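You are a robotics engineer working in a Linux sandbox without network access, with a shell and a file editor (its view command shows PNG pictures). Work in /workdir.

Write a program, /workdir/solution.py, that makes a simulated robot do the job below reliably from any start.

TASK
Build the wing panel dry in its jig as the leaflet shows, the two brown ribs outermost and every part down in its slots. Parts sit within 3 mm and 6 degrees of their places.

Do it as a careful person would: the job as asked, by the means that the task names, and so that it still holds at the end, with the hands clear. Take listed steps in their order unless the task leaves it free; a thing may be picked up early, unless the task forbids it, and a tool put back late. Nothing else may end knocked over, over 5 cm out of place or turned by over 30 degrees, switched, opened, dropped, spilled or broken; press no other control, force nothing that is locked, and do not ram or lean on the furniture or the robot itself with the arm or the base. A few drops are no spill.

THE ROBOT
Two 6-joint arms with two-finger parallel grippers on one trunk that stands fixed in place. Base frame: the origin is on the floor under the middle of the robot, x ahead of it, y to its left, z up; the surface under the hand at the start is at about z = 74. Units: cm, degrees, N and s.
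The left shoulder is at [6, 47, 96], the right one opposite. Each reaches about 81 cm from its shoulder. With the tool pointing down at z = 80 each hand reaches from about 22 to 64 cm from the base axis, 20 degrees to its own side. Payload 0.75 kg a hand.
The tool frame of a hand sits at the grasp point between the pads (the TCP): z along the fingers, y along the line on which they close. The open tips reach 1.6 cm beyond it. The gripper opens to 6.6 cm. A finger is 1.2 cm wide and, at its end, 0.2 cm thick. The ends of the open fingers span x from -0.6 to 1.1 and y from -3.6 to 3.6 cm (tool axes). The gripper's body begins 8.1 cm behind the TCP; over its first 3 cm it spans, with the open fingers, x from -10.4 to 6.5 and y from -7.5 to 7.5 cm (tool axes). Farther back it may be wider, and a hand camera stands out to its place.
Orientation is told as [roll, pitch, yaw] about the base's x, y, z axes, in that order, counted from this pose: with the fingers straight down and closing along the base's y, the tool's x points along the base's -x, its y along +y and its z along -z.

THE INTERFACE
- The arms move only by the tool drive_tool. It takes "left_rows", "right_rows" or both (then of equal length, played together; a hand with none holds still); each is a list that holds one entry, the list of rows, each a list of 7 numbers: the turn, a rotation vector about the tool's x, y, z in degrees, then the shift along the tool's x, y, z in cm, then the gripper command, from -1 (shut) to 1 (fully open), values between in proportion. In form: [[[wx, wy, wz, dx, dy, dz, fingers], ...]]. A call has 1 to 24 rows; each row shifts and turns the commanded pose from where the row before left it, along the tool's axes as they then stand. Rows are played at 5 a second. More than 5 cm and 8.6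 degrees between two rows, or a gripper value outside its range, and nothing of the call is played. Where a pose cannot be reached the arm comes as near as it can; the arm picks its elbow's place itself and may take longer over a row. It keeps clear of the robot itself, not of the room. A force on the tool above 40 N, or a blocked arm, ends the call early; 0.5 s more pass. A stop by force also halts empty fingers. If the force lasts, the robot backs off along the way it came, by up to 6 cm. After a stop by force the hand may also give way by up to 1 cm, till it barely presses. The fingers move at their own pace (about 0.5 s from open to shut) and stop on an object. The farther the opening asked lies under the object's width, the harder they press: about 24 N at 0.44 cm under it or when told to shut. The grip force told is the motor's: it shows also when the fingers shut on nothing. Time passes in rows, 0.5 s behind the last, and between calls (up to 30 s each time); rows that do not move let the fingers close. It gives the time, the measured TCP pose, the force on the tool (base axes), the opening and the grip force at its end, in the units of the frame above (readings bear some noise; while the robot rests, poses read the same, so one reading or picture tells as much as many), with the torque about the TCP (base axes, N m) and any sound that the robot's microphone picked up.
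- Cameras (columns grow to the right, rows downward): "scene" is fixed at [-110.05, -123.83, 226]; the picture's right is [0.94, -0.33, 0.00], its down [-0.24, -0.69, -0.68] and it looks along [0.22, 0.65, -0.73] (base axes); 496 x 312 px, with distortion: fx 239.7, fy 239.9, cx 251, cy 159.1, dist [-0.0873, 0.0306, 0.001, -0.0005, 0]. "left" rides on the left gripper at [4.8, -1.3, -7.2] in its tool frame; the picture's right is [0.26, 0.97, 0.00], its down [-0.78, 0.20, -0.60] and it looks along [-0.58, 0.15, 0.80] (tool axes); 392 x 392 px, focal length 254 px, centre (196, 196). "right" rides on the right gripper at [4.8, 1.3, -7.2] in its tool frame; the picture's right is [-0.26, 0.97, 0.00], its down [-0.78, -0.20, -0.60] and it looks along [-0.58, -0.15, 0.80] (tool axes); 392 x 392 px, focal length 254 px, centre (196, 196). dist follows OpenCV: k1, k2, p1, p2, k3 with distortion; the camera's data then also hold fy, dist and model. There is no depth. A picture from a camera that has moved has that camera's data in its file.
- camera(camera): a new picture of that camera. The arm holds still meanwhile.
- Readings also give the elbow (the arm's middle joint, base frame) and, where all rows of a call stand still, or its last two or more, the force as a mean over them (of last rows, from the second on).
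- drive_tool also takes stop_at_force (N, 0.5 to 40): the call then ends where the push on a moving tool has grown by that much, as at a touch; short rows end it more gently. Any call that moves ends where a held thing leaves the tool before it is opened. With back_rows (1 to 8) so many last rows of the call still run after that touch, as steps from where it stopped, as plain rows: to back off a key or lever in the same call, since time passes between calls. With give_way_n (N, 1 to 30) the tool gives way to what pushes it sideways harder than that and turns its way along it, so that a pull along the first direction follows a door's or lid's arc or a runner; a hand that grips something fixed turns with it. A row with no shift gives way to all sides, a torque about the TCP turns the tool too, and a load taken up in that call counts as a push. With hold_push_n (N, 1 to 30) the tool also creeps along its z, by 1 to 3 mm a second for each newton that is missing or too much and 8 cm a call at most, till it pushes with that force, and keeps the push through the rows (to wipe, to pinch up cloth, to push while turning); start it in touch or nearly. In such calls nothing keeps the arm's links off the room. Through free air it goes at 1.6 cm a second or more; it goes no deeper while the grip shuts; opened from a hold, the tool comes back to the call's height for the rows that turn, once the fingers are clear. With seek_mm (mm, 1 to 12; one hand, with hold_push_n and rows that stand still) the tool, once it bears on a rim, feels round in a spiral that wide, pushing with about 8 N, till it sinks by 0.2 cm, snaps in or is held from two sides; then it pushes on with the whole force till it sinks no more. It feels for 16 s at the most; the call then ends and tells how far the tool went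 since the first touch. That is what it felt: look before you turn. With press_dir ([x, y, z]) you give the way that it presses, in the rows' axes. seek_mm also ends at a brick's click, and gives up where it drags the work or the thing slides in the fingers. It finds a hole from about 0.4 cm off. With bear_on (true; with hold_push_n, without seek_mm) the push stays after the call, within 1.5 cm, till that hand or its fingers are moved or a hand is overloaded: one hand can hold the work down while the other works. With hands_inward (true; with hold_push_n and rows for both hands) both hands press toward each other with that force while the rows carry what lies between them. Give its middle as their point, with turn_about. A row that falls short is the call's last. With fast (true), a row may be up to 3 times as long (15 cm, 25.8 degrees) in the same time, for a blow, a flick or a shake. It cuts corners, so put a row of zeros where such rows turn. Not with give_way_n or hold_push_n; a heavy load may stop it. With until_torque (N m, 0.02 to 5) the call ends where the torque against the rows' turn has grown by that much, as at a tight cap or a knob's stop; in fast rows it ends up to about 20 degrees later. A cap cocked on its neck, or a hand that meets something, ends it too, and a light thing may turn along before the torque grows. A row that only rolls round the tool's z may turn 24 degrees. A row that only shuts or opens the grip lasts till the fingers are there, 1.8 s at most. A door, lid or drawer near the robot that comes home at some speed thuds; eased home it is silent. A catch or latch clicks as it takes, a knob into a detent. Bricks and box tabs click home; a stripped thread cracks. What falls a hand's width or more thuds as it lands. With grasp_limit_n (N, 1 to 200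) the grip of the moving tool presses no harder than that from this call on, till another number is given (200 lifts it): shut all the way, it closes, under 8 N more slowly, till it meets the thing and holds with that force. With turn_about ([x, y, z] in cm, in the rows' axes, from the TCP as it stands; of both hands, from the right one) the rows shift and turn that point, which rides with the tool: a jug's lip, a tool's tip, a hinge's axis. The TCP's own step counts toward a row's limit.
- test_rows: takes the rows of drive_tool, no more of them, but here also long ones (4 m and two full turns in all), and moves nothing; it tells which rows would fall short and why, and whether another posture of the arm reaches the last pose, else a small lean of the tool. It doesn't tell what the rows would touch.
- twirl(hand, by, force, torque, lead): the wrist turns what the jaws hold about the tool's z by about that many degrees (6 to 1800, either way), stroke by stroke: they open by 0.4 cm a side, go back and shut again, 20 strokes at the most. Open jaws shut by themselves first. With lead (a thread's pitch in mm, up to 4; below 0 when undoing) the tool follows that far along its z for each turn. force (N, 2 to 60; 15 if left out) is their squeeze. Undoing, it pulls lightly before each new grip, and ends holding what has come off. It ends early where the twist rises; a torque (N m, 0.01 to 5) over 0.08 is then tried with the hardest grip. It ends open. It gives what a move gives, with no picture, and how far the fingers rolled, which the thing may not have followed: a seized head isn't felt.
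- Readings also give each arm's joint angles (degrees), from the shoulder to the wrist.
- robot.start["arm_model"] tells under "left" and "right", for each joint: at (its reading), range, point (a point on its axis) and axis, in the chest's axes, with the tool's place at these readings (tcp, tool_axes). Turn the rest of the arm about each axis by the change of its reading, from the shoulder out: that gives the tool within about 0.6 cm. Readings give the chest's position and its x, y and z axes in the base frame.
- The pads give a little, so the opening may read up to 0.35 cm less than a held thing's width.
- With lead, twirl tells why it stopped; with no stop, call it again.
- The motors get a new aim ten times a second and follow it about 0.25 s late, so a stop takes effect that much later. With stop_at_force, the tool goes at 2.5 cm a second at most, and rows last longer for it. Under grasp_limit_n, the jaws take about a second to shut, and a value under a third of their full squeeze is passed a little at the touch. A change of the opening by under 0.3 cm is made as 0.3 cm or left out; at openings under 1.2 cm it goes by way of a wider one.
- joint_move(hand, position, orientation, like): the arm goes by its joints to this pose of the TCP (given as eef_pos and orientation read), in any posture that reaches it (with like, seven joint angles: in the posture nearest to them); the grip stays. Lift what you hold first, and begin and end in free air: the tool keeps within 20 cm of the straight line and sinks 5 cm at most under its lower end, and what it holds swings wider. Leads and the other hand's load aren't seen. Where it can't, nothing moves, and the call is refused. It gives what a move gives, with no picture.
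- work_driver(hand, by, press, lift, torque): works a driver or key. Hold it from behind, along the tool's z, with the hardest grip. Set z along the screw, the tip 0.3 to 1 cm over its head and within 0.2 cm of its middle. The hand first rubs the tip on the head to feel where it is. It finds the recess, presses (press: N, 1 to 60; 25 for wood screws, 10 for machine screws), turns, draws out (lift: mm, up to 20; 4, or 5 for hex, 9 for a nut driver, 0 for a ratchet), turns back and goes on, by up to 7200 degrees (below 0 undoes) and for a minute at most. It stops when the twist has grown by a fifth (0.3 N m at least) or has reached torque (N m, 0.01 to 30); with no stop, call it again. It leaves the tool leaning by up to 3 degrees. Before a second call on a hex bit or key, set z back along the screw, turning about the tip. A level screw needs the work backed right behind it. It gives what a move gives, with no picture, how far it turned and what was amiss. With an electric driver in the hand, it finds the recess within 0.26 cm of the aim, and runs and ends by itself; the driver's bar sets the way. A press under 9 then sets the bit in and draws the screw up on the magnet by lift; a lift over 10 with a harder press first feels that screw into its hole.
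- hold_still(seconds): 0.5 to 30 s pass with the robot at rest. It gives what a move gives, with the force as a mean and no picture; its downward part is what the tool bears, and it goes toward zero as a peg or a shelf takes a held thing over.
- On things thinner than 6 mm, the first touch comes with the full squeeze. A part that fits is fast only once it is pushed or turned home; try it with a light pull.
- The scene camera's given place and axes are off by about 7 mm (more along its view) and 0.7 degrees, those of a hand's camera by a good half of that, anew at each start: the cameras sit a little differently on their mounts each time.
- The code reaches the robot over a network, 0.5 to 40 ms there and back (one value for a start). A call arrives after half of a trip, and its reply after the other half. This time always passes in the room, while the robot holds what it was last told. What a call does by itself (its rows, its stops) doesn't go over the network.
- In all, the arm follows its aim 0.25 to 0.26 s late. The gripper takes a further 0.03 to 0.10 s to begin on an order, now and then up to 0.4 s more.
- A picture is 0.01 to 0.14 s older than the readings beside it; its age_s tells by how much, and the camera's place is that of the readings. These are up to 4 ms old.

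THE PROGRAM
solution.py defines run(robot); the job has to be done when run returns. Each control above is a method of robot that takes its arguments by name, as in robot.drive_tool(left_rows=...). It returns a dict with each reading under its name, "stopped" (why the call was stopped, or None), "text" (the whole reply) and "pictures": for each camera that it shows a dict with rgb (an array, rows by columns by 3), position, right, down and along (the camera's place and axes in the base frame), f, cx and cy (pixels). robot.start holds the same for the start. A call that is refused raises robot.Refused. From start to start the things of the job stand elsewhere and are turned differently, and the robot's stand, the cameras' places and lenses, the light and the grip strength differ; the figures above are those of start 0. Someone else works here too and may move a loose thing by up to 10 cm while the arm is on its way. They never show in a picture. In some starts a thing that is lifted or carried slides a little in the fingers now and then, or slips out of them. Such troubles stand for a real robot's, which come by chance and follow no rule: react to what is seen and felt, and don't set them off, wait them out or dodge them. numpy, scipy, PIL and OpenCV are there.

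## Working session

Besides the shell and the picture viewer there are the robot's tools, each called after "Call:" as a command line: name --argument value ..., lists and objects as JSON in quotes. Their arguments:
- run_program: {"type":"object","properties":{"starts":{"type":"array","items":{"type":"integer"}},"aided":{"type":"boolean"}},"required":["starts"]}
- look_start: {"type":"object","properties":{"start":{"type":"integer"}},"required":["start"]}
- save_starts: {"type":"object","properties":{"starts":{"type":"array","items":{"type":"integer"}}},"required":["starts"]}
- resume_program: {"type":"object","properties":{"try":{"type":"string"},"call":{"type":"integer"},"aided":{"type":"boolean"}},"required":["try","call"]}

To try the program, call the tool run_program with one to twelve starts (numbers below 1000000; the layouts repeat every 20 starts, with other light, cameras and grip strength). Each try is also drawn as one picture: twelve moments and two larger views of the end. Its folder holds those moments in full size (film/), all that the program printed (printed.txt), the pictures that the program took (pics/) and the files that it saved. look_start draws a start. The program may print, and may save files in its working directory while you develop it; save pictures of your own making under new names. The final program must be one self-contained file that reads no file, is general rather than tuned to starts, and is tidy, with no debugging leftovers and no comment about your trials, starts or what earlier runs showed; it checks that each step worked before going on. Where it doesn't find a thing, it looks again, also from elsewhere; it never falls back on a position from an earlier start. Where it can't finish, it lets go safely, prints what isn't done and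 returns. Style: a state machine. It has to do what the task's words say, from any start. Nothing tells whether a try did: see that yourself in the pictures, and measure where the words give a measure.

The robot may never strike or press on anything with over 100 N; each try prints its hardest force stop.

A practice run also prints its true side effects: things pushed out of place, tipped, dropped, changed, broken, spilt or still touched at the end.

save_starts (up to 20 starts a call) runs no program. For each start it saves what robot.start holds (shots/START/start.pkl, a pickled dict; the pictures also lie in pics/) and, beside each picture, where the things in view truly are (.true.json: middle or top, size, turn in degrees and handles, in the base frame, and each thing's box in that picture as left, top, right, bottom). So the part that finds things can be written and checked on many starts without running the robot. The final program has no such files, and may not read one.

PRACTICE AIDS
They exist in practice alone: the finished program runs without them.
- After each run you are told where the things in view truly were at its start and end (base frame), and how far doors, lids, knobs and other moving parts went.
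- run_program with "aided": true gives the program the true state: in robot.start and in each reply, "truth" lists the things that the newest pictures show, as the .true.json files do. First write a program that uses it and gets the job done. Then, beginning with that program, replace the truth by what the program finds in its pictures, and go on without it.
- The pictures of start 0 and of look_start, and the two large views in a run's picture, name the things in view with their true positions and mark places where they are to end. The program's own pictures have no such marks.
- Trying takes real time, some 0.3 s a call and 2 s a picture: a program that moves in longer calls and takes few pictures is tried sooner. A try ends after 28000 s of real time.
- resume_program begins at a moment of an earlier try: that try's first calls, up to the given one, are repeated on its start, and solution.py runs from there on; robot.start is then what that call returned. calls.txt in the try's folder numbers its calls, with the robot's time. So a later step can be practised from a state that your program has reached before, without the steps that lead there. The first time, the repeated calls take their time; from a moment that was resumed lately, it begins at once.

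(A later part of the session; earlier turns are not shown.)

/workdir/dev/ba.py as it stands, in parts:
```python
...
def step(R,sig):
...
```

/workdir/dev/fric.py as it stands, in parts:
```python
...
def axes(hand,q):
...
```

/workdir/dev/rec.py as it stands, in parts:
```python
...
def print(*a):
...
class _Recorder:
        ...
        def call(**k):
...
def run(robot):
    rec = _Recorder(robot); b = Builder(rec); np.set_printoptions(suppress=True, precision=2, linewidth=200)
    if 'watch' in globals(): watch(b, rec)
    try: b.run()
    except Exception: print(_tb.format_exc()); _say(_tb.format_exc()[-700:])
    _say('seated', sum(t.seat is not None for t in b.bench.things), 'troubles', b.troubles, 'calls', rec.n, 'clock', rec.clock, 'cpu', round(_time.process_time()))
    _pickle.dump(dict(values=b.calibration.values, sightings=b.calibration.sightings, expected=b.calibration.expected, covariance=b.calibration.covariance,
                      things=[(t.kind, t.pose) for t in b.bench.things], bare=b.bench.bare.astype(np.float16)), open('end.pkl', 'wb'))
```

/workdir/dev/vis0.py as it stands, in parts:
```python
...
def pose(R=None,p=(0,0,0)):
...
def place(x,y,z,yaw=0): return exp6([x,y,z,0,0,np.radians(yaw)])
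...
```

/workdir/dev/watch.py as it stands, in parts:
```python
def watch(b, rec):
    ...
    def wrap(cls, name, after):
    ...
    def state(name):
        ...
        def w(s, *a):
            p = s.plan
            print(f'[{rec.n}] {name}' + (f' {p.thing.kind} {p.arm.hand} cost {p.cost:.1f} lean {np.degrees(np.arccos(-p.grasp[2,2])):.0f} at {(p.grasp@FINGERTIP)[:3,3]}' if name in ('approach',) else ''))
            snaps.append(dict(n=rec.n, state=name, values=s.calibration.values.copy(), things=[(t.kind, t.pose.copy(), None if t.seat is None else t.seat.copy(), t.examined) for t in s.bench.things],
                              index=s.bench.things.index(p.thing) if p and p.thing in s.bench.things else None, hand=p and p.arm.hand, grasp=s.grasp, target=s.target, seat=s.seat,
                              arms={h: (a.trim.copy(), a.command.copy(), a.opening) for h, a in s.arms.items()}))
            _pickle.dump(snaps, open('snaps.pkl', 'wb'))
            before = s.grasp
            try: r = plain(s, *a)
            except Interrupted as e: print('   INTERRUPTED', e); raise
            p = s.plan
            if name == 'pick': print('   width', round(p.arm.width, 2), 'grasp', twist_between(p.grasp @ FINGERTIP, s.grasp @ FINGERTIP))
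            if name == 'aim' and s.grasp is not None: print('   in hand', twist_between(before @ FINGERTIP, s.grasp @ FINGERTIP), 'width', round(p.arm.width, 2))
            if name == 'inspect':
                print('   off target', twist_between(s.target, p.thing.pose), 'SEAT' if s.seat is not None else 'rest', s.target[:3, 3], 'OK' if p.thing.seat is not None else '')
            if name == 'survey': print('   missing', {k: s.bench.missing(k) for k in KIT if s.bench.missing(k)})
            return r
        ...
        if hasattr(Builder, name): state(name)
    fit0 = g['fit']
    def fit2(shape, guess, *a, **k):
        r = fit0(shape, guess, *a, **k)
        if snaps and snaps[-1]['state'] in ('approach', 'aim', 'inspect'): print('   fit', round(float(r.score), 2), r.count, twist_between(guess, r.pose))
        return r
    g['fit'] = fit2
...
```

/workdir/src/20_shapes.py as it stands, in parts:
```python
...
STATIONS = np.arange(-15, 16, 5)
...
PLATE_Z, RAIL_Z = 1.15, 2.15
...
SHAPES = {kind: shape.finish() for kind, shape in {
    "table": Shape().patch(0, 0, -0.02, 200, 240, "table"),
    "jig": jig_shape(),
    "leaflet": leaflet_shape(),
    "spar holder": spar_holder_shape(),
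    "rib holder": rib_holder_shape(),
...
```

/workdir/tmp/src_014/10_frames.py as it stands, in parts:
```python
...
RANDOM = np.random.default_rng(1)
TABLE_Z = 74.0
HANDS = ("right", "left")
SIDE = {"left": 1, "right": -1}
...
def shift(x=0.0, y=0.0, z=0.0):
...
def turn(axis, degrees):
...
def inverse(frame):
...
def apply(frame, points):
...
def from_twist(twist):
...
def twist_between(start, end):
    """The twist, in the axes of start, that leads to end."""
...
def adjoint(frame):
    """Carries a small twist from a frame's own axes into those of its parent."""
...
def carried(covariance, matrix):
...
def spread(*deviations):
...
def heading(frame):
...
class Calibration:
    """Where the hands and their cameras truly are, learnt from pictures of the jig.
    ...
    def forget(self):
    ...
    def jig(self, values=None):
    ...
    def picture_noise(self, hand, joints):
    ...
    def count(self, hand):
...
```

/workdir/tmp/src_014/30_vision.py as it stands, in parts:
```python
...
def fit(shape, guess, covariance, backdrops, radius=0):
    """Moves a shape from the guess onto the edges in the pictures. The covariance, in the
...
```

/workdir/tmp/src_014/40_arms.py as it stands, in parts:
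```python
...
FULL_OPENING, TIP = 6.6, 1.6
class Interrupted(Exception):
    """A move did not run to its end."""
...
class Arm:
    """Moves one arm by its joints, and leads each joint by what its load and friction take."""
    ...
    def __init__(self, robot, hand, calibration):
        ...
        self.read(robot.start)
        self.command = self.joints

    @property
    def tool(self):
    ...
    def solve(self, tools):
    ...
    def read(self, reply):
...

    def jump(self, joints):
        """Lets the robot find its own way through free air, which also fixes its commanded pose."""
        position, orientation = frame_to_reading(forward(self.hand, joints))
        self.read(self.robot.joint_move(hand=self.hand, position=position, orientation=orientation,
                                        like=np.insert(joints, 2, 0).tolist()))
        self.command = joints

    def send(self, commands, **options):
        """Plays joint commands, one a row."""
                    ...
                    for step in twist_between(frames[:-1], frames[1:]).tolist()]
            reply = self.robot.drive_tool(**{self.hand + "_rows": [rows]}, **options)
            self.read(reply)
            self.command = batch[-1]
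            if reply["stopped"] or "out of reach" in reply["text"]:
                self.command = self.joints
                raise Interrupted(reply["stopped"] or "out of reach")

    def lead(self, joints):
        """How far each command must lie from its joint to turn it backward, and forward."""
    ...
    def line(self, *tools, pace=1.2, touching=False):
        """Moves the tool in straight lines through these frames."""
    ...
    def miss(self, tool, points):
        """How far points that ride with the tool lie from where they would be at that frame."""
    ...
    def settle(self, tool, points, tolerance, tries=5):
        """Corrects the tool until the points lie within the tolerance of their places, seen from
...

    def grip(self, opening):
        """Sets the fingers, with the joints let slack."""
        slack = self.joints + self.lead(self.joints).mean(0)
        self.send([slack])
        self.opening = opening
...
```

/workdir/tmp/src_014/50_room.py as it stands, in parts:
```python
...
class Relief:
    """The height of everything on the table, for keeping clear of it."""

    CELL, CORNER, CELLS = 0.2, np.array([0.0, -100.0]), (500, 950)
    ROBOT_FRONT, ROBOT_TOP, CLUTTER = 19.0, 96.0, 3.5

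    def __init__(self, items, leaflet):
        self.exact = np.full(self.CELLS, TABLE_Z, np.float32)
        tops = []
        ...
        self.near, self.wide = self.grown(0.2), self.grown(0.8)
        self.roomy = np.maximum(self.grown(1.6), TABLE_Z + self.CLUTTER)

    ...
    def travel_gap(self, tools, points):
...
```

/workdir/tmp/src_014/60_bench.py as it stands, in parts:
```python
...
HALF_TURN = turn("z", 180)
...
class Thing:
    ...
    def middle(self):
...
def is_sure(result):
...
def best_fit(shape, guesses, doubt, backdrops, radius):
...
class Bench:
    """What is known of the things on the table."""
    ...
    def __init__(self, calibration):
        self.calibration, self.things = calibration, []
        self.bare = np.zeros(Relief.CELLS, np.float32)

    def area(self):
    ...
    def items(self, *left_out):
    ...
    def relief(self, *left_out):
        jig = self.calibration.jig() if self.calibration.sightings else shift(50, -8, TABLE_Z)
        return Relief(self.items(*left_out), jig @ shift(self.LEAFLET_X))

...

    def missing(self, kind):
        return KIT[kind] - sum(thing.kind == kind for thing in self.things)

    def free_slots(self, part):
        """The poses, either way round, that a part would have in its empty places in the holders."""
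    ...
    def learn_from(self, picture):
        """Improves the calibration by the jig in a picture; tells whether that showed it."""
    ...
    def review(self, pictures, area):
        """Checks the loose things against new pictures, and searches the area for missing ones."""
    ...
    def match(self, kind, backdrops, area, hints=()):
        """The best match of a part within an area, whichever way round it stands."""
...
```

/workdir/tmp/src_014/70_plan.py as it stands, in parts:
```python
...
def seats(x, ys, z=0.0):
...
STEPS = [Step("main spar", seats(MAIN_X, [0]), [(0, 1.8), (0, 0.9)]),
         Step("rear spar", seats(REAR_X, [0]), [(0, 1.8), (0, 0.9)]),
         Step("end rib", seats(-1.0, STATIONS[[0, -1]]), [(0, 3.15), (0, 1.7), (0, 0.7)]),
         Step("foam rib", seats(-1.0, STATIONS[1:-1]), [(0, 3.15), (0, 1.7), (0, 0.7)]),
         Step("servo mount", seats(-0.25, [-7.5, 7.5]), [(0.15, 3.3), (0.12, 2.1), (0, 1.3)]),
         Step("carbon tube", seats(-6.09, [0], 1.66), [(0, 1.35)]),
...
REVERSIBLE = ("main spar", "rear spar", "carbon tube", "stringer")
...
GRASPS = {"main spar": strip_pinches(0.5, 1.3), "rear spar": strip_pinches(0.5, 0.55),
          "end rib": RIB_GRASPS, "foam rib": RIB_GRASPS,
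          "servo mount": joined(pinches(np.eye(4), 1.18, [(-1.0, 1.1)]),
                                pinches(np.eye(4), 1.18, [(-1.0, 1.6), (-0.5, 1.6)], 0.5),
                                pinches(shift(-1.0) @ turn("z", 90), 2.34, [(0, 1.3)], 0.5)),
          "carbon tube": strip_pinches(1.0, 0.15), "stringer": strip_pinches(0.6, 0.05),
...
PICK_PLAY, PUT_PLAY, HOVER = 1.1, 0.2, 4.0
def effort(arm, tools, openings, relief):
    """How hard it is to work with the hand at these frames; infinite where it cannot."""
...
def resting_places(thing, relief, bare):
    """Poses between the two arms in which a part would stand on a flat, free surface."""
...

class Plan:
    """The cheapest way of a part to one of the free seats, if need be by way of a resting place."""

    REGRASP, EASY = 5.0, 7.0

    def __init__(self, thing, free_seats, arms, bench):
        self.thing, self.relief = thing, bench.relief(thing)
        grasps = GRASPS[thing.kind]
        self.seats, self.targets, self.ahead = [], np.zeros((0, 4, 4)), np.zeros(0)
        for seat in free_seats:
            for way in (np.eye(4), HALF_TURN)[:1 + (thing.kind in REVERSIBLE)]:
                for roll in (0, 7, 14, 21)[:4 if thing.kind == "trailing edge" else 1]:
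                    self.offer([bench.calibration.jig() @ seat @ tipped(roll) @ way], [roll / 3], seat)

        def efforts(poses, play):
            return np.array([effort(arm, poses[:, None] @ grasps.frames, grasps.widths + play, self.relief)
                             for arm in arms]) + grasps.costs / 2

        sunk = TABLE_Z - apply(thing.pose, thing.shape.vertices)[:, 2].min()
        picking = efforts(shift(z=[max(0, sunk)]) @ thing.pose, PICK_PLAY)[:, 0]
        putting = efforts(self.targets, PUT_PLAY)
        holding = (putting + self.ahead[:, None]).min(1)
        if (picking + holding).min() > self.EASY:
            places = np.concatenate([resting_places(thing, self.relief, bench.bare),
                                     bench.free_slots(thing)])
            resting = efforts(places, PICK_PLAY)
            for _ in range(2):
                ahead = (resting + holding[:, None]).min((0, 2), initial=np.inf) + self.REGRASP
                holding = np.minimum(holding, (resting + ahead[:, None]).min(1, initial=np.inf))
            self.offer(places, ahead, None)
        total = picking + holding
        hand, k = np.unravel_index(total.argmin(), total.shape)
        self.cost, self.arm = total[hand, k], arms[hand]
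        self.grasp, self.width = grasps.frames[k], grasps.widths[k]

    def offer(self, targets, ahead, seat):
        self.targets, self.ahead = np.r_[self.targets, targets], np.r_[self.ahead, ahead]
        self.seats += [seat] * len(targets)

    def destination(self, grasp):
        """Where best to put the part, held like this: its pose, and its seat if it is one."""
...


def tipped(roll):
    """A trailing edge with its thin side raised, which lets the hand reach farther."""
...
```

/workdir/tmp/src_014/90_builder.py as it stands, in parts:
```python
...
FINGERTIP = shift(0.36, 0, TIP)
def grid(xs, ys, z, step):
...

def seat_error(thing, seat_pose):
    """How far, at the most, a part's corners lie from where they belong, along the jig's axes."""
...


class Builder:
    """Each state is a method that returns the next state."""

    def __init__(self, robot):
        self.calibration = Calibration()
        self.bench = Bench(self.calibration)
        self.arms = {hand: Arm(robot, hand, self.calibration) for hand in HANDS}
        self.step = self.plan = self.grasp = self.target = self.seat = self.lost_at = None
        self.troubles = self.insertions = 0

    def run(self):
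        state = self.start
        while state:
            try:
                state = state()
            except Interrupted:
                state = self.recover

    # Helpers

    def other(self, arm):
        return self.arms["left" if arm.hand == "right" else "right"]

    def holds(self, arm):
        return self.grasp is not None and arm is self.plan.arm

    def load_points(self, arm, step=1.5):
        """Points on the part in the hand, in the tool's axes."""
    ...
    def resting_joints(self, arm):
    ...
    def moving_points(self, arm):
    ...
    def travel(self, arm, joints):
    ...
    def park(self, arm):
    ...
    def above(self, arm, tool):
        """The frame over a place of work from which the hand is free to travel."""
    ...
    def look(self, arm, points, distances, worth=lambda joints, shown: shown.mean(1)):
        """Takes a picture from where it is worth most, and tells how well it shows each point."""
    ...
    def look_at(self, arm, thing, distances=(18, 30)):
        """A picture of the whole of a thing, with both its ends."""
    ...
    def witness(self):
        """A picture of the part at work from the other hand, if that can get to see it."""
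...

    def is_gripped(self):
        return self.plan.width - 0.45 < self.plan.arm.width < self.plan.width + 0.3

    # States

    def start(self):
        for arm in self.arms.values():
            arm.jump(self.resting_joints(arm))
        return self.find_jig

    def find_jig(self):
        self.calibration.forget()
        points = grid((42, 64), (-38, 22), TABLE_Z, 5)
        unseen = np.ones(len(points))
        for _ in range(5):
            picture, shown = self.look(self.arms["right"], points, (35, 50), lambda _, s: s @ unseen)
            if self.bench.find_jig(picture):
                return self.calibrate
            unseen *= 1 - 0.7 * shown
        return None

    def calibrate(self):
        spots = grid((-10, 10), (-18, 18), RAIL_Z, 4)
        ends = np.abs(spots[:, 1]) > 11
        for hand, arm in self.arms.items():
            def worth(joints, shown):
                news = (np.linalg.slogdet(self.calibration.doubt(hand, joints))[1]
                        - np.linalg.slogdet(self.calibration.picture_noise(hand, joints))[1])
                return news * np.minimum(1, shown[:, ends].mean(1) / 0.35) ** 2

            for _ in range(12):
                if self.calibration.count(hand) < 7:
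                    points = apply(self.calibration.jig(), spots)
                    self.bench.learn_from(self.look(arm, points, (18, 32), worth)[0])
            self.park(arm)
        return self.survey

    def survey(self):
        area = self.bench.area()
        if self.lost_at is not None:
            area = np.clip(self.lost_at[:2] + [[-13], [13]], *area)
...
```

```bash
cd /workdir && python3 - <<'EOF'
s=open('src/40_arms.py').read()
s=s.replace('''        self.read(self.robot.joint_move(hand=self.hand, position=position, orientation=orientation,
                                        like=np.insert(joints, 2, 0).tolist()))
        self.command = joints
''','''        self.call(self.robot.joint_move, hand=self.hand, position=position, orientation=orientation,
                  like=np.insert(joints, 2, 0).tolist())
        self.command, self.in_step = joints, True
''')
s=s.replace('''    def jump(self, joints):''','''    def call(self, control, **arguments):
        """Runs a move. Where it ends early, the robot's commanded pose is no longer known."""
        try:
            reply = control(**arguments)
        except self.robot.Refused as refusal:
            raise Interrupted(str(refusal)) from refusal
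        self.read(reply)
        if reply["stopped"] or "out of reach" in reply["text"]:
            self.command, self.in_step = self.joints, False
            raise Interrupted(reply["stopped"] or "a pose was out of reach")

    def jump(self, joints):''')
s=s.replace('''            reply = self.robot.drive_tool(**{self.hand + "_rows": [rows]}, **options)
            self.read(reply)
            self.command = batch[-1]
            if reply["stopped"] or "out of reach" in reply["text"]:
                self.command = self.joints
                raise Interrupted(reply["stopped"] or "out of reach")
''','''            self.call(self.robot.drive_tool, **{self.hand + "_rows": [rows]})
            self.command = batch[-1]
''').replace('def send(self, commands, **options):','def send(self, commands):')
s=s.replace('''        self.command = self.joints

    @property''','''        self.command, self.in_step = self.joints, False

    @property''')
s=s.replace('''    def grip(self, opening):
        """Sets the fingers, with the joints let slack."""
        slack = self.joints + self.lead(self.joints).mean(0)
''','''    def slack(self):
        """The command at which no joint pushes either way."""
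        return self.joints + self.lead(self.joints).mean(0)

    def grip(self, opening):
        slack = self.slack()
''')
open('src/40_arms.py','w').write(s)

s=open('src/50_room.py').read()
s=s.replace('ROBOT_FRONT, ROBOT_TOP, CLUTTER = 19.0, 96.0, 3.5','ROBOT_FRONT, ROBOT_TOP = 19.0, 96.0').replace('def __init__(self, items, leaflet):','def __init__(self, items, leaflet, clutter):').replace('TABLE_Z + self.CLUTTER','TABLE_Z + clutter')
open('src/50_room.py','w').write(s)
s=open('src/60_bench.py').read()
s=s.replace('jig @ shift(self.LEAFLET_X))','jig @ shift(self.LEAFLET_X), self.clutter)').replace('''        self.bare = np.zeros(Relief.CELLS, np.float32)
''','''        self.bare, self.clutter = np.zeros(Relief.CELLS, np.float32), 3.5
''')
s=s.replace('''    def missing(self, kind):''','''    def on_jig(self, points):
        local = apply(inverse(self.calibration.jig()), points)
        return (np.abs(local[..., :2]) < SHAPES["jig"].high[:2]).all(-1)

    def missing(self, kind):''')
open('src/60_bench.py','w').write(s)

s=open('src/70_plan.py').read()
s=s.replace('1.18','1.2')
s=s.replace('seats(-1.0, STATIONS','seats(-0.97, STATIONS')
a=s.index('class Plan:'); b=s.index('def tipped')
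s=s[:a]+'''class Plan:
    """The cheapest way of a part to one of the free seats, if need be by way of a resting place."""

    REGRASP, EASY = 5.0, 7.0

    def __init__(self, thing, free_seats, arms, bench, variety):
        self.thing, self.arms, self.bench, self.relief = thing, arms, bench, bench.relief(thing)
        self.grasps = GRASPS[thing.kind]
        self.costs = self.grasps.costs + RANDOM.uniform(0, variety, len(self.grasps.costs))
        self.seats, self.targets, self.ahead = [], np.zeros((0, 4, 4)), np.zeros(0)
        for seat in free_seats:
            for way in (np.eye(4), HALF_TURN)[:1 + (thing.kind in REVERSIBLE)]:
                for roll in (0, 7, 14, 21, 28)[:5 if thing.kind == "trailing edge" else 1]:
                    self.offer([bench.calibration.jig() @ seat @ tipped(roll) @ way], [roll / 3], seat)
        sunk = TABLE_Z - apply(thing.pose, thing.shape.vertices)[:, 2].min()
        picking = self.efforts(shift(z=[max(0, sunk)]) @ thing.pose, PICK_PLAY)[:, 0]
        self.holding = (self.efforts(self.targets, PUT_PLAY) + self.ahead[:, None]).min(1)
        if (picking + self.holding).min() > self.EASY:
            self.offer_resting_places()
        total = picking + self.holding
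        hand, k = np.unravel_index(total.argmin(), total.shape)
        self.cost, self.arm = total[hand, k], arms[hand]
        self.grasp, self.width = self.grasps.frames[k], self.grasps.widths[k]

    def efforts(self, poses, play):
        """The cost of each arm, pose and grasp."""
        return np.array([effort(arm, poses[:, None] @ self.grasps.frames, self.grasps.widths + play,
                                self.relief) for arm in self.arms]) + self.costs / 2

    def offer(self, targets, ahead, seat):
        self.targets, self.ahead = np.r_[self.targets, targets], np.r_[self.ahead, ahead]
        self.seats += [seat] * len(targets)

    def offer_resting_places(self):
        places = np.concatenate([resting_places(self.thing, self.relief, self.bench.bare),
                                 self.bench.free_slots(self.thing)])
        resting = self.efforts(places, PICK_PLAY)
        for _ in range(2):
            ahead = (resting + self.holding[:, None]).min((0, 2), initial=np.inf) + self.REGRASP
            self.holding = np.minimum(self.holding, (resting + ahead[:, None]).min(1, initial=np.inf))
        self.offer(places, np.minimum(ahead, 1000), None)
        self.offer(shift(z=0.8) @ places, np.minimum(ahead, 1000) + 1000, None)

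    def destination(self, grasp, seating):
        """Where best to put the part, held like this: its pose, and its seat if it is one."""
        for _ in range(2):
            total = effort(self.arm, self.targets @ grasp, self.width + PUT_PLAY, self.relief) + self.ahead
            total[[seat is not None and not seating for seat in self.seats]] = np.inf
            k = total.argmin()
            if np.isfinite(total[k]):
                return self.targets[k], self.seats[k]
            self.offer_resting_places()
        raise Interrupted("no place to put the part")


'''+s[b:]
open('src/70_plan.py','w').write(s)

s=open('src/90_builder.py').read()
a=s.index('class Builder:'); b=s.index('    # Helpers')
s=s[:a]+'''class Builder:
    """Each state is a method that returns the next state."""

    PATIENCE, TOLERANCE = 9, 0.3

    def __init__(self, robot):
        self.calibration = Calibration()
        self.bench = Bench(self.calibration)
        self.arms = {hand: Arm(robot, hand, self.calibration) for hand in HANDS}
        self.step = self.plan = self.grasp = self.target = self.seat = None
        self.lost_at = self.interrupted = self.reason = None
        self.troubles = self.insertions = self.checks = 0

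    def run(self):
        state = self.start
        while state:
            try:
                state = state()
            except Interrupted as interruption:
                if state != self.recover:
                    self.interrupted = state
                state = self.trouble(str(interruption), self.recover)

'''+s[b:]
a=s.index('    def is_gripped'); 
s=s[:a]+'''    def is_gripped(self):
        return self.plan.width - 0.3 < self.plan.arm.width < self.plan.width + 0.3

    def lower(self, goal, allowance):
        """Lowers the part to a frame, and feels about for the way if it stays too high."""
        arm, thing = self.plan.arm, self.plan.thing
        about = (shift(*apply(goal @ inverse(self.grasp), thing.shape.centre))
                 @ turn("z", heading(self.calibration.jig())))
        swing = np.degrees(1 / max(thing.length / 2, 6))
        arm.line(goal, pace=0.6, touching=True)
        for reach in (0.15, 0.25, 0.35):
            for x, y, yaw in ((1, 1, 0), (-1, -1, 0), (1, -1, 0), (-1, 1, 0), (0, 0, 1), (0, 0, -1)):
                if arm.miss(goal, FINGERTIP[:3, 3])[2] < allowance:
                    return True
                aside = shift(x * reach, y * reach) @ turn("z", yaw * reach * swing)
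                arm.line(about @ aside @ inverse(about) @ goal, pace=0.3, touching=True)
        return False

    def locate(self, thing, guesses, pictures):
        """Fits a part that has been put down; with more freedom only if that fits much better."""
        backdrops = self.bench.backdrops(pictures, thing)
        near = best_fit(thing.shape, guesses[:1], spread(0.15, 0.15, 0.15, 1, 1, 0.7), backdrops, 10)
        far = best_fit(thing.shape, guesses, spread(0.4, 0.5, 0.7, 5, 6, 2), backdrops, 25)
        return far if far.score > 1.15 * near.score + 0.02 else near

    def is_seated(self, thing, seat):
        return np.abs(seat_error(thing, self.calibration.jig() @ seat)).max() < self.TOLERANCE

    def free_seats(self, step):
        return [seat for seat in step.seats if all(thing.seat is not seat for thing in self.bench.things)]

    def trouble(self, reason, state):
        """Goes on with the state, unless too much has gone wrong since a part was last seated."""
        self.troubles, self.reason = self.troubles + 1, reason
        if self.troubles > self.PATIENCE + 6:
            return self.report
        return self.give_up if self.troubles > self.PATIENCE and state != self.recover else state

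    def lose(self, place):
        thing = self.plan.thing
        if thing in self.bench.things:
            self.bench.things.remove(thing)
        self.lost_at, self.grasp = place, None
        return self.trouble(f"the {thing.kind} is not where it was", self.survey)

    # States

    def start(self):
        for arm in self.arms.values():
            arm.jump(self.resting_joints(arm))
        return self.find_jig

    def find_jig(self):
        self.calibration.forget()
        points = grid((42, 64), (-38, 22), TABLE_Z, 5)
        unseen = np.ones(len(points))
        for _ in range(5):
            picture, shown = self.look(self.arms["right"], points, (35, 50), lambda _, s: s @ unseen)
            if self.bench.find_jig(picture):
                return self.calibrate
            unseen *= 1 - 0.7 * shown
        return self.trouble("the jig was not found", self.find_jig)

    def calibrate(self):
        spots = grid((-10, 10), (-18, 18), RAIL_Z, 4)
        ends = np.abs(spots[:, 1]) > 11
        for hand, arm in self.arms.items():
            def worth(joints, shown):
                news = (np.linalg.slogdet(self.calibration.doubt(hand, joints))[1]
                        - np.linalg.slogdet(self.calibration.picture_noise(hand, joints))[1])
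                return news * np.minimum(1, shown[:, ends].mean(1) / 0.35) ** 2

            for _ in range(12):
                if self.calibration.count(hand) < 7:
                    points = apply(self.calibration.jig(), spots)
                    self.bench.learn_from(self.look(arm, points, (18, 32), worth)[0])
            self.park(arm)
            if self.calibration.count(hand) < 6:
                return self.trouble("the jig was not seen often enough", self.find_jig)
        return self.survey

    def survey(self):
        """Looks over the whole table, or around the place where a part went missing."""
        area, everywhere = self.bench.area(), self.lost_at is None
        if not everywhere:
            area = np.clip(self.lost_at[:2] + [[-13], [13]], *area)
        points = grid(*area.T, TABLE_Z + 1, 4)
        if self.plan is None:
            points = points[~self.bench.on_jig(points)]
        need, pictures = np.full(len(points), 1.6 if everywhere else 2.4), []
        for hand, arm in self.arms.items():
            mine = points[:, 1] * SIDE[hand] > -1
            for _ in range(5 if everywhere else 3):
                if need[mine].sum() < 0.15 * len(points):
                    break
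                self.park(self.other(arm))
                picture, shown = self.look(arm, points[mine], (22, 36),
                                           lambda _, shown: np.minimum(shown, need[mine]).sum(1))
                need[mine] = np.maximum(need[mine] - shown, 0)
                pictures.append(picture)
        self.bench.review(pictures, area)
        self.lost_at = None
        return self.choose

    def choose(self):
        self.step = next((step for step in STEPS if self.free_seats(step)), None)
        if self.step is None:
            return self.check
        loose = [thing for thing in self.bench.things
                 if thing.kind == self.step.kind and thing.seat is None]
        if len(loose) < len(self.free_seats(self.step)) and self.troubles < 4 or not loose:
            return self.trouble(f"a {self.step.kind} was not found", self.survey)
        in_the_way = [thing for thing in loose if self.bench.on_jig(thing.middle)]
        self.plan = min((Plan(thing, self.free_seats(self.step), list(self.arms.values()), self.bench,
                              0.7 * self.troubles) for thing in in_the_way or loose),
                        key=lambda plan: plan.cost)
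        if not np.isfinite(self.plan.cost):
            return self.lose(self.plan.thing.middle)
        return self.approach if self.plan.thing.examined else self.examine

    def examine(self):
        """Sees a long part whole, to be sure of its ends and of which way round it lies."""
        arm, thing = self.plan.arm, self.plan.thing
        self.park(self.other(arm))
        pictures = [self.look_at(arm, thing), self.look_at(arm, thing)]
        result = self.bench.match(thing.kind, self.bench.backdrops(pictures, thing),
                                  thing.middle[:2] + [[-11], [11]], [thing.pose])
        if not is_sure(result):
            return self.lose(thing.middle)
        thing.pose, thing.examined = result.pose, True
        return self.choose

    def approach(self):
        arm, thing = self.plan.arm, self.plan.thing
        self.park(self.other(arm))
        arm.opening = FULL_OPENING
        self.travel(arm, arm.solve(self.above(arm, thing.pose @ self.plan.grasp)))
        doubt = carried(spread(0.25, 0.25, 0.15, 1, 1, 1), adjoint(self.plan.grasp @ FINGERTIP))
        result = best_fit(thing.shape, [thing.pose], doubt,
                          self.bench.backdrops([self.picture(arm)], thing), 18)
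        if not is_sure(result):
            return self.lose(thing.middle)
        thing.pose = result.pose
        return self.pick

    def pick(self):
        plan, arm, thing = self.plan, self.plan.arm, self.plan.thing
        tool, tips = thing.pose @ plan.grasp, apply(FINGERTIP, [[0, -2, 0], [0, 2, 0]])
        top = apply(thing.pose, thing.shape.vertices)[:, 2].max() - (tool @ FINGERTIP)[2, 3]
        arm.grip(plan.width + PICK_PLAY)
        arm.line(shift(z=top + 0.5) @ tool)
        arm.settle(shift(z=top + 0.5) @ tool, tips, 0.15)
        if (tool @ FINGERTIP)[2, 3] < TABLE_Z + 0.35:
            arm.line(shift(z=-0.2) @ tool, pace=0.6, touching=True)
        else:
            arm.line(tool, pace=0.6)
            arm.settle(tool, tips, 0.1, 3)
        arm.grip(0)
        if not self.is_gripped():
            raise Interrupted(f"the fingers missed the {thing.kind}")
        self.grasp = plan.grasp @ from_twist(twist_between(tool, arm.tool) * [1, 0, 1, 0, 1, 0])
        arm.line(self.above(arm, arm.tool), touching=True)
        self.insertions = 0
        return self.carry

    def carry(self):
        arm = self.plan.arm
        seating = self.insertions < 4 and self.troubles <= self.PATIENCE
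        self.target, self.seat = self.plan.destination(self.grasp, seating)
        self.park(self.other(arm))
        self.travel(arm, arm.solve(self.above(arm, self.target @ self.grasp)))
        return self.aim

    def aim(self):
        """Measures how the part lies in the fingers."""
        arm, thing = self.plan.arm, self.plan.thing
        if not self.is_gripped():
            raise Interrupted(f"the {thing.kind} has left the fingers")
        thing.pose = arm.tool @ inverse(self.grasp)
        pictures = [self.picture(arm)] + (self.witness() if self.seat is not None else [])
        backdrops, to_part = self.bench.backdrops(pictures, thing), adjoint(self.grasp @ FINGERTIP)
        rolls = 4 if thing.kind == "trailing edge" else 0.8
        firm, slid = (fit(thing.shape, thing.pose, carried(doubt, to_part), backdrops, radius)
                      for doubt, radius in ((spread(0.2, 0.04, 0.2, rolls, 2, 0.4), 25),
                                            (spread(0.9, 0.05, 0.6, rolls, 9, 0.4), 50)))
        result = slid if slid.score > 1.05 * firm.score else firm
        if not is_sure(result) and self.seat is not None:
            self.insertions += 1
            return self.carry
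        if is_sure(result):
            self.grasp = inverse(result.pose) @ arm.tool
        if not np.array_equal(self.plan.destination(self.grasp, self.seat is not None)[0], self.target):
            self.insertions += 0.5
            if self.insertions < 6:
                return self.carry
        return self.insert

    def insert(self):
        arm, tool = self.plan.arm, self.target @ self.grasp
        points, tailward = self.load_points(arm, 3.0), self.calibration.jig()[:3, 0]
        way_in = self.step.way_in if self.seat is not None else [(0, 1.3)]
        entry, *goals = [shift(*aside * tailward + [0, 0, height]) @ tool
                         for aside, height in [*way_in, (0, -0.3)]]
        arm.line(shift(z=0.5) @ entry)
        arm.settle(shift(z=0.5) @ entry, points, 0.15, 2)
        arm.line(entry, pace=0.6)
        arm.settle(entry, points, 0.1)
        for goal in goals:
            if not self.lower(goal, 0.65 if goal is goals[-1] else 0.35) and self.insertions < 6:
                self.insertions += 1
                arm.line(self.above(arm, tool), touching=True)
                return self.carry
        return self.release

    def release(self):
        arm, thing = self.plan.arm, self.plan.thing
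        thing.pose, self.grasp = arm.tool @ inverse(self.grasp), None
        arm.grip(max(self.plan.width + 0.6, 1.3))
        arm.line(self.above(arm, arm.tool))
        return self.inspect if self.troubles <= self.PATIENCE else self.give_up

    def inspect(self):
        arm, thing = self.plan.arm, self.plan.thing
        arm.grip(FULL_OPENING)
        guesses = [self.target if self.seat is None else seat_pose(thing, self.calibration.jig() @ self.seat),
                   thing.pose]
        pictures = [self.picture(arm)] + ([] if self.seat is None else [self.picture(self.other(arm))])
        for second_look in (False, True):
            if second_look:
                self.park(self.other(arm))
                pictures = pictures[:1] + [self.look_at(arm, thing, (14, 26)) for _ in range(2)]
            result = self.locate(thing, guesses, pictures)
            if is_sure(result):
                thing.pose = result.pose
                if self.seat is None:
                    return self.choose if self.insertions < 4 else self.trouble(
                        f"the {thing.kind} did not go into its slots", self.choose)
                if self.is_seated(thing, self.seat):
                    thing.seat, self.troubles = self.seat, 0
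                    return self.choose
        if not is_sure(result):
            return self.lose(thing.middle)
        return self.trouble(f"the {thing.kind} is not down in its slots", self.choose)

    def check(self):
        """Looks the whole panel over once more."""
        pictures = []
        for arm in self.arms.values():
            self.park(self.other(arm))
            points = apply(self.calibration.jig(), grid((-10, 10), (-16, 16), 4, 4))
            need = np.ones(len(points))
            for _ in range(2):
                picture, shown = self.look(arm, points, (18, 30), lambda _, shown: shown @ need)
                need *= 1 - 0.8 * shown
                pictures.append(picture)
        for thing in self.bench.things:
            if thing.seat is not None:
                result = self.locate(thing, [seat_pose(thing, self.calibration.jig() @ thing.seat)], pictures)
                thing.pose = result.pose
        return self.finish

    def recover(self):
        """Brings the hands up into free air, and goes on by what they hold."""
        if self.grasp is not None and not self.is_gripped():
            self.grasp, self.lost_at = None, self.plan.arm.tool[:3, 3]
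        elif self.interrupted == self.pick and self.grasp is None:
            self.lost_at = self.plan.thing.middle
        if "force" in self.reason and self.interrupted not in (self.pick, self.insert, self.release):
            self.bench.clutter = min(self.bench.clutter + 2, 12)
        for arm in self.arms.values():
            if not self.holds(arm) and arm.opening < FULL_OPENING:
                arm.grip(min(max(arm.width, self.plan.width) + 0.8, FULL_OPENING))
            if self.relief().travel_gap(arm.tool, self.moving_points(arm)) < 1.5:
                arm.line(self.above(arm, arm.tool), touching=True)
            if not arm.in_step:
                arm.jump(arm.slack())
        if self.grasp is not None:
            return self.carry
        if self.troubles > self.PATIENCE:
            return self.give_up
        if self.lost_at is not None and self.interrupted != self.survey:
            return self.lose(self.lost_at)
        return self.inspect if self.interrupted == self.release else self.interrupted

    def give_up(self):
        return self.carry if self.grasp is not None else self.finish

    def finish(self):
        for arm in self.arms.values():
            arm.opening = FULL_OPENING
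            self.park(arm)
        return self.report

    def report(self):
        left = [f"{step.kind} ({len(self.free_seats(step))})" for step in STEPS if self.free_seats(step)]
        if left:
            print(f"Not done, since {self.reason}. Not in place: {', '.join(left)}.")
        else:
            print("The wing panel is built.")


def run(robot):
    Builder(robot).run()
'''
a=s.index('def seat_error'); b=s.index('class Builder')
s=s[:a]+'''def seat_pose(thing, seat):
    """The pose in a seat that is nearest to the part's own."""
    reversed_ = thing.kind in REVERSIBLE and thing.pose[:3, 1] @ seat[:3, 1] < 0
    return seat @ HALF_TURN if reversed_ else seat


def seat_error(thing, seat):
    """How far a part's corners lie from where they belong, along the jig's axes."""
    corners = thing.shape.vertices
    if thing.kind == "carbon tube":
        corners = corners * [0, 1, 0] + thing.shape.centre
    return (apply(thing.pose, corners) - apply(seat_pose(thing, seat), corners)) @ seat[:3, :3]


'''+s[b:]
open('src/90_builder.py','w').write(s)
s=open('dev/watch.py').read()
s=s.replace("    fit0 = g['fit']","""    wrap(Builder, 'trouble', lambda s, r, reason, state: print('   TROUBLE', s.troubles, reason))
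    def located(s, r, thing, guesses, pictures):
        if r.count: print('   located', thing.kind, round(float(r.score), 2), r.count, twist_between(guesses[0], r.pose), 'max', np.abs(apply(r.pose, thing.shape.vertices) - apply(guesses[0], thing.shape.vertices)).max(0))
    wrap(Builder, 'locate', located)
    fit0 = g['fit']""").replace("in ('approach', 'aim', 'inspect')","in ('approach', 'aim')")
s=s.replace("print('   off target', twist_between(s.target, p.thing.pose), 'SEAT'","print('  ', 'SEAT'")
s=s.replace("if name == 'pick': print","if name == 'pick' and s.grasp is not None: print").replace("if name == 'aim' and s.grasp is not None","if name == 'aim' and s.grasp is not None and before is not None")
open('dev/watch.py','w').write(s)
s=open('dev/rec.py').read()
s=s.replace("'troubles', b.troubles,","'troubles', open('notes.txt').read().count('TROUBLE'), b.reason,")
open('dev/rec.py','w').write(s)
EOF
./mk dev
```

```text
2025 solution.py
```

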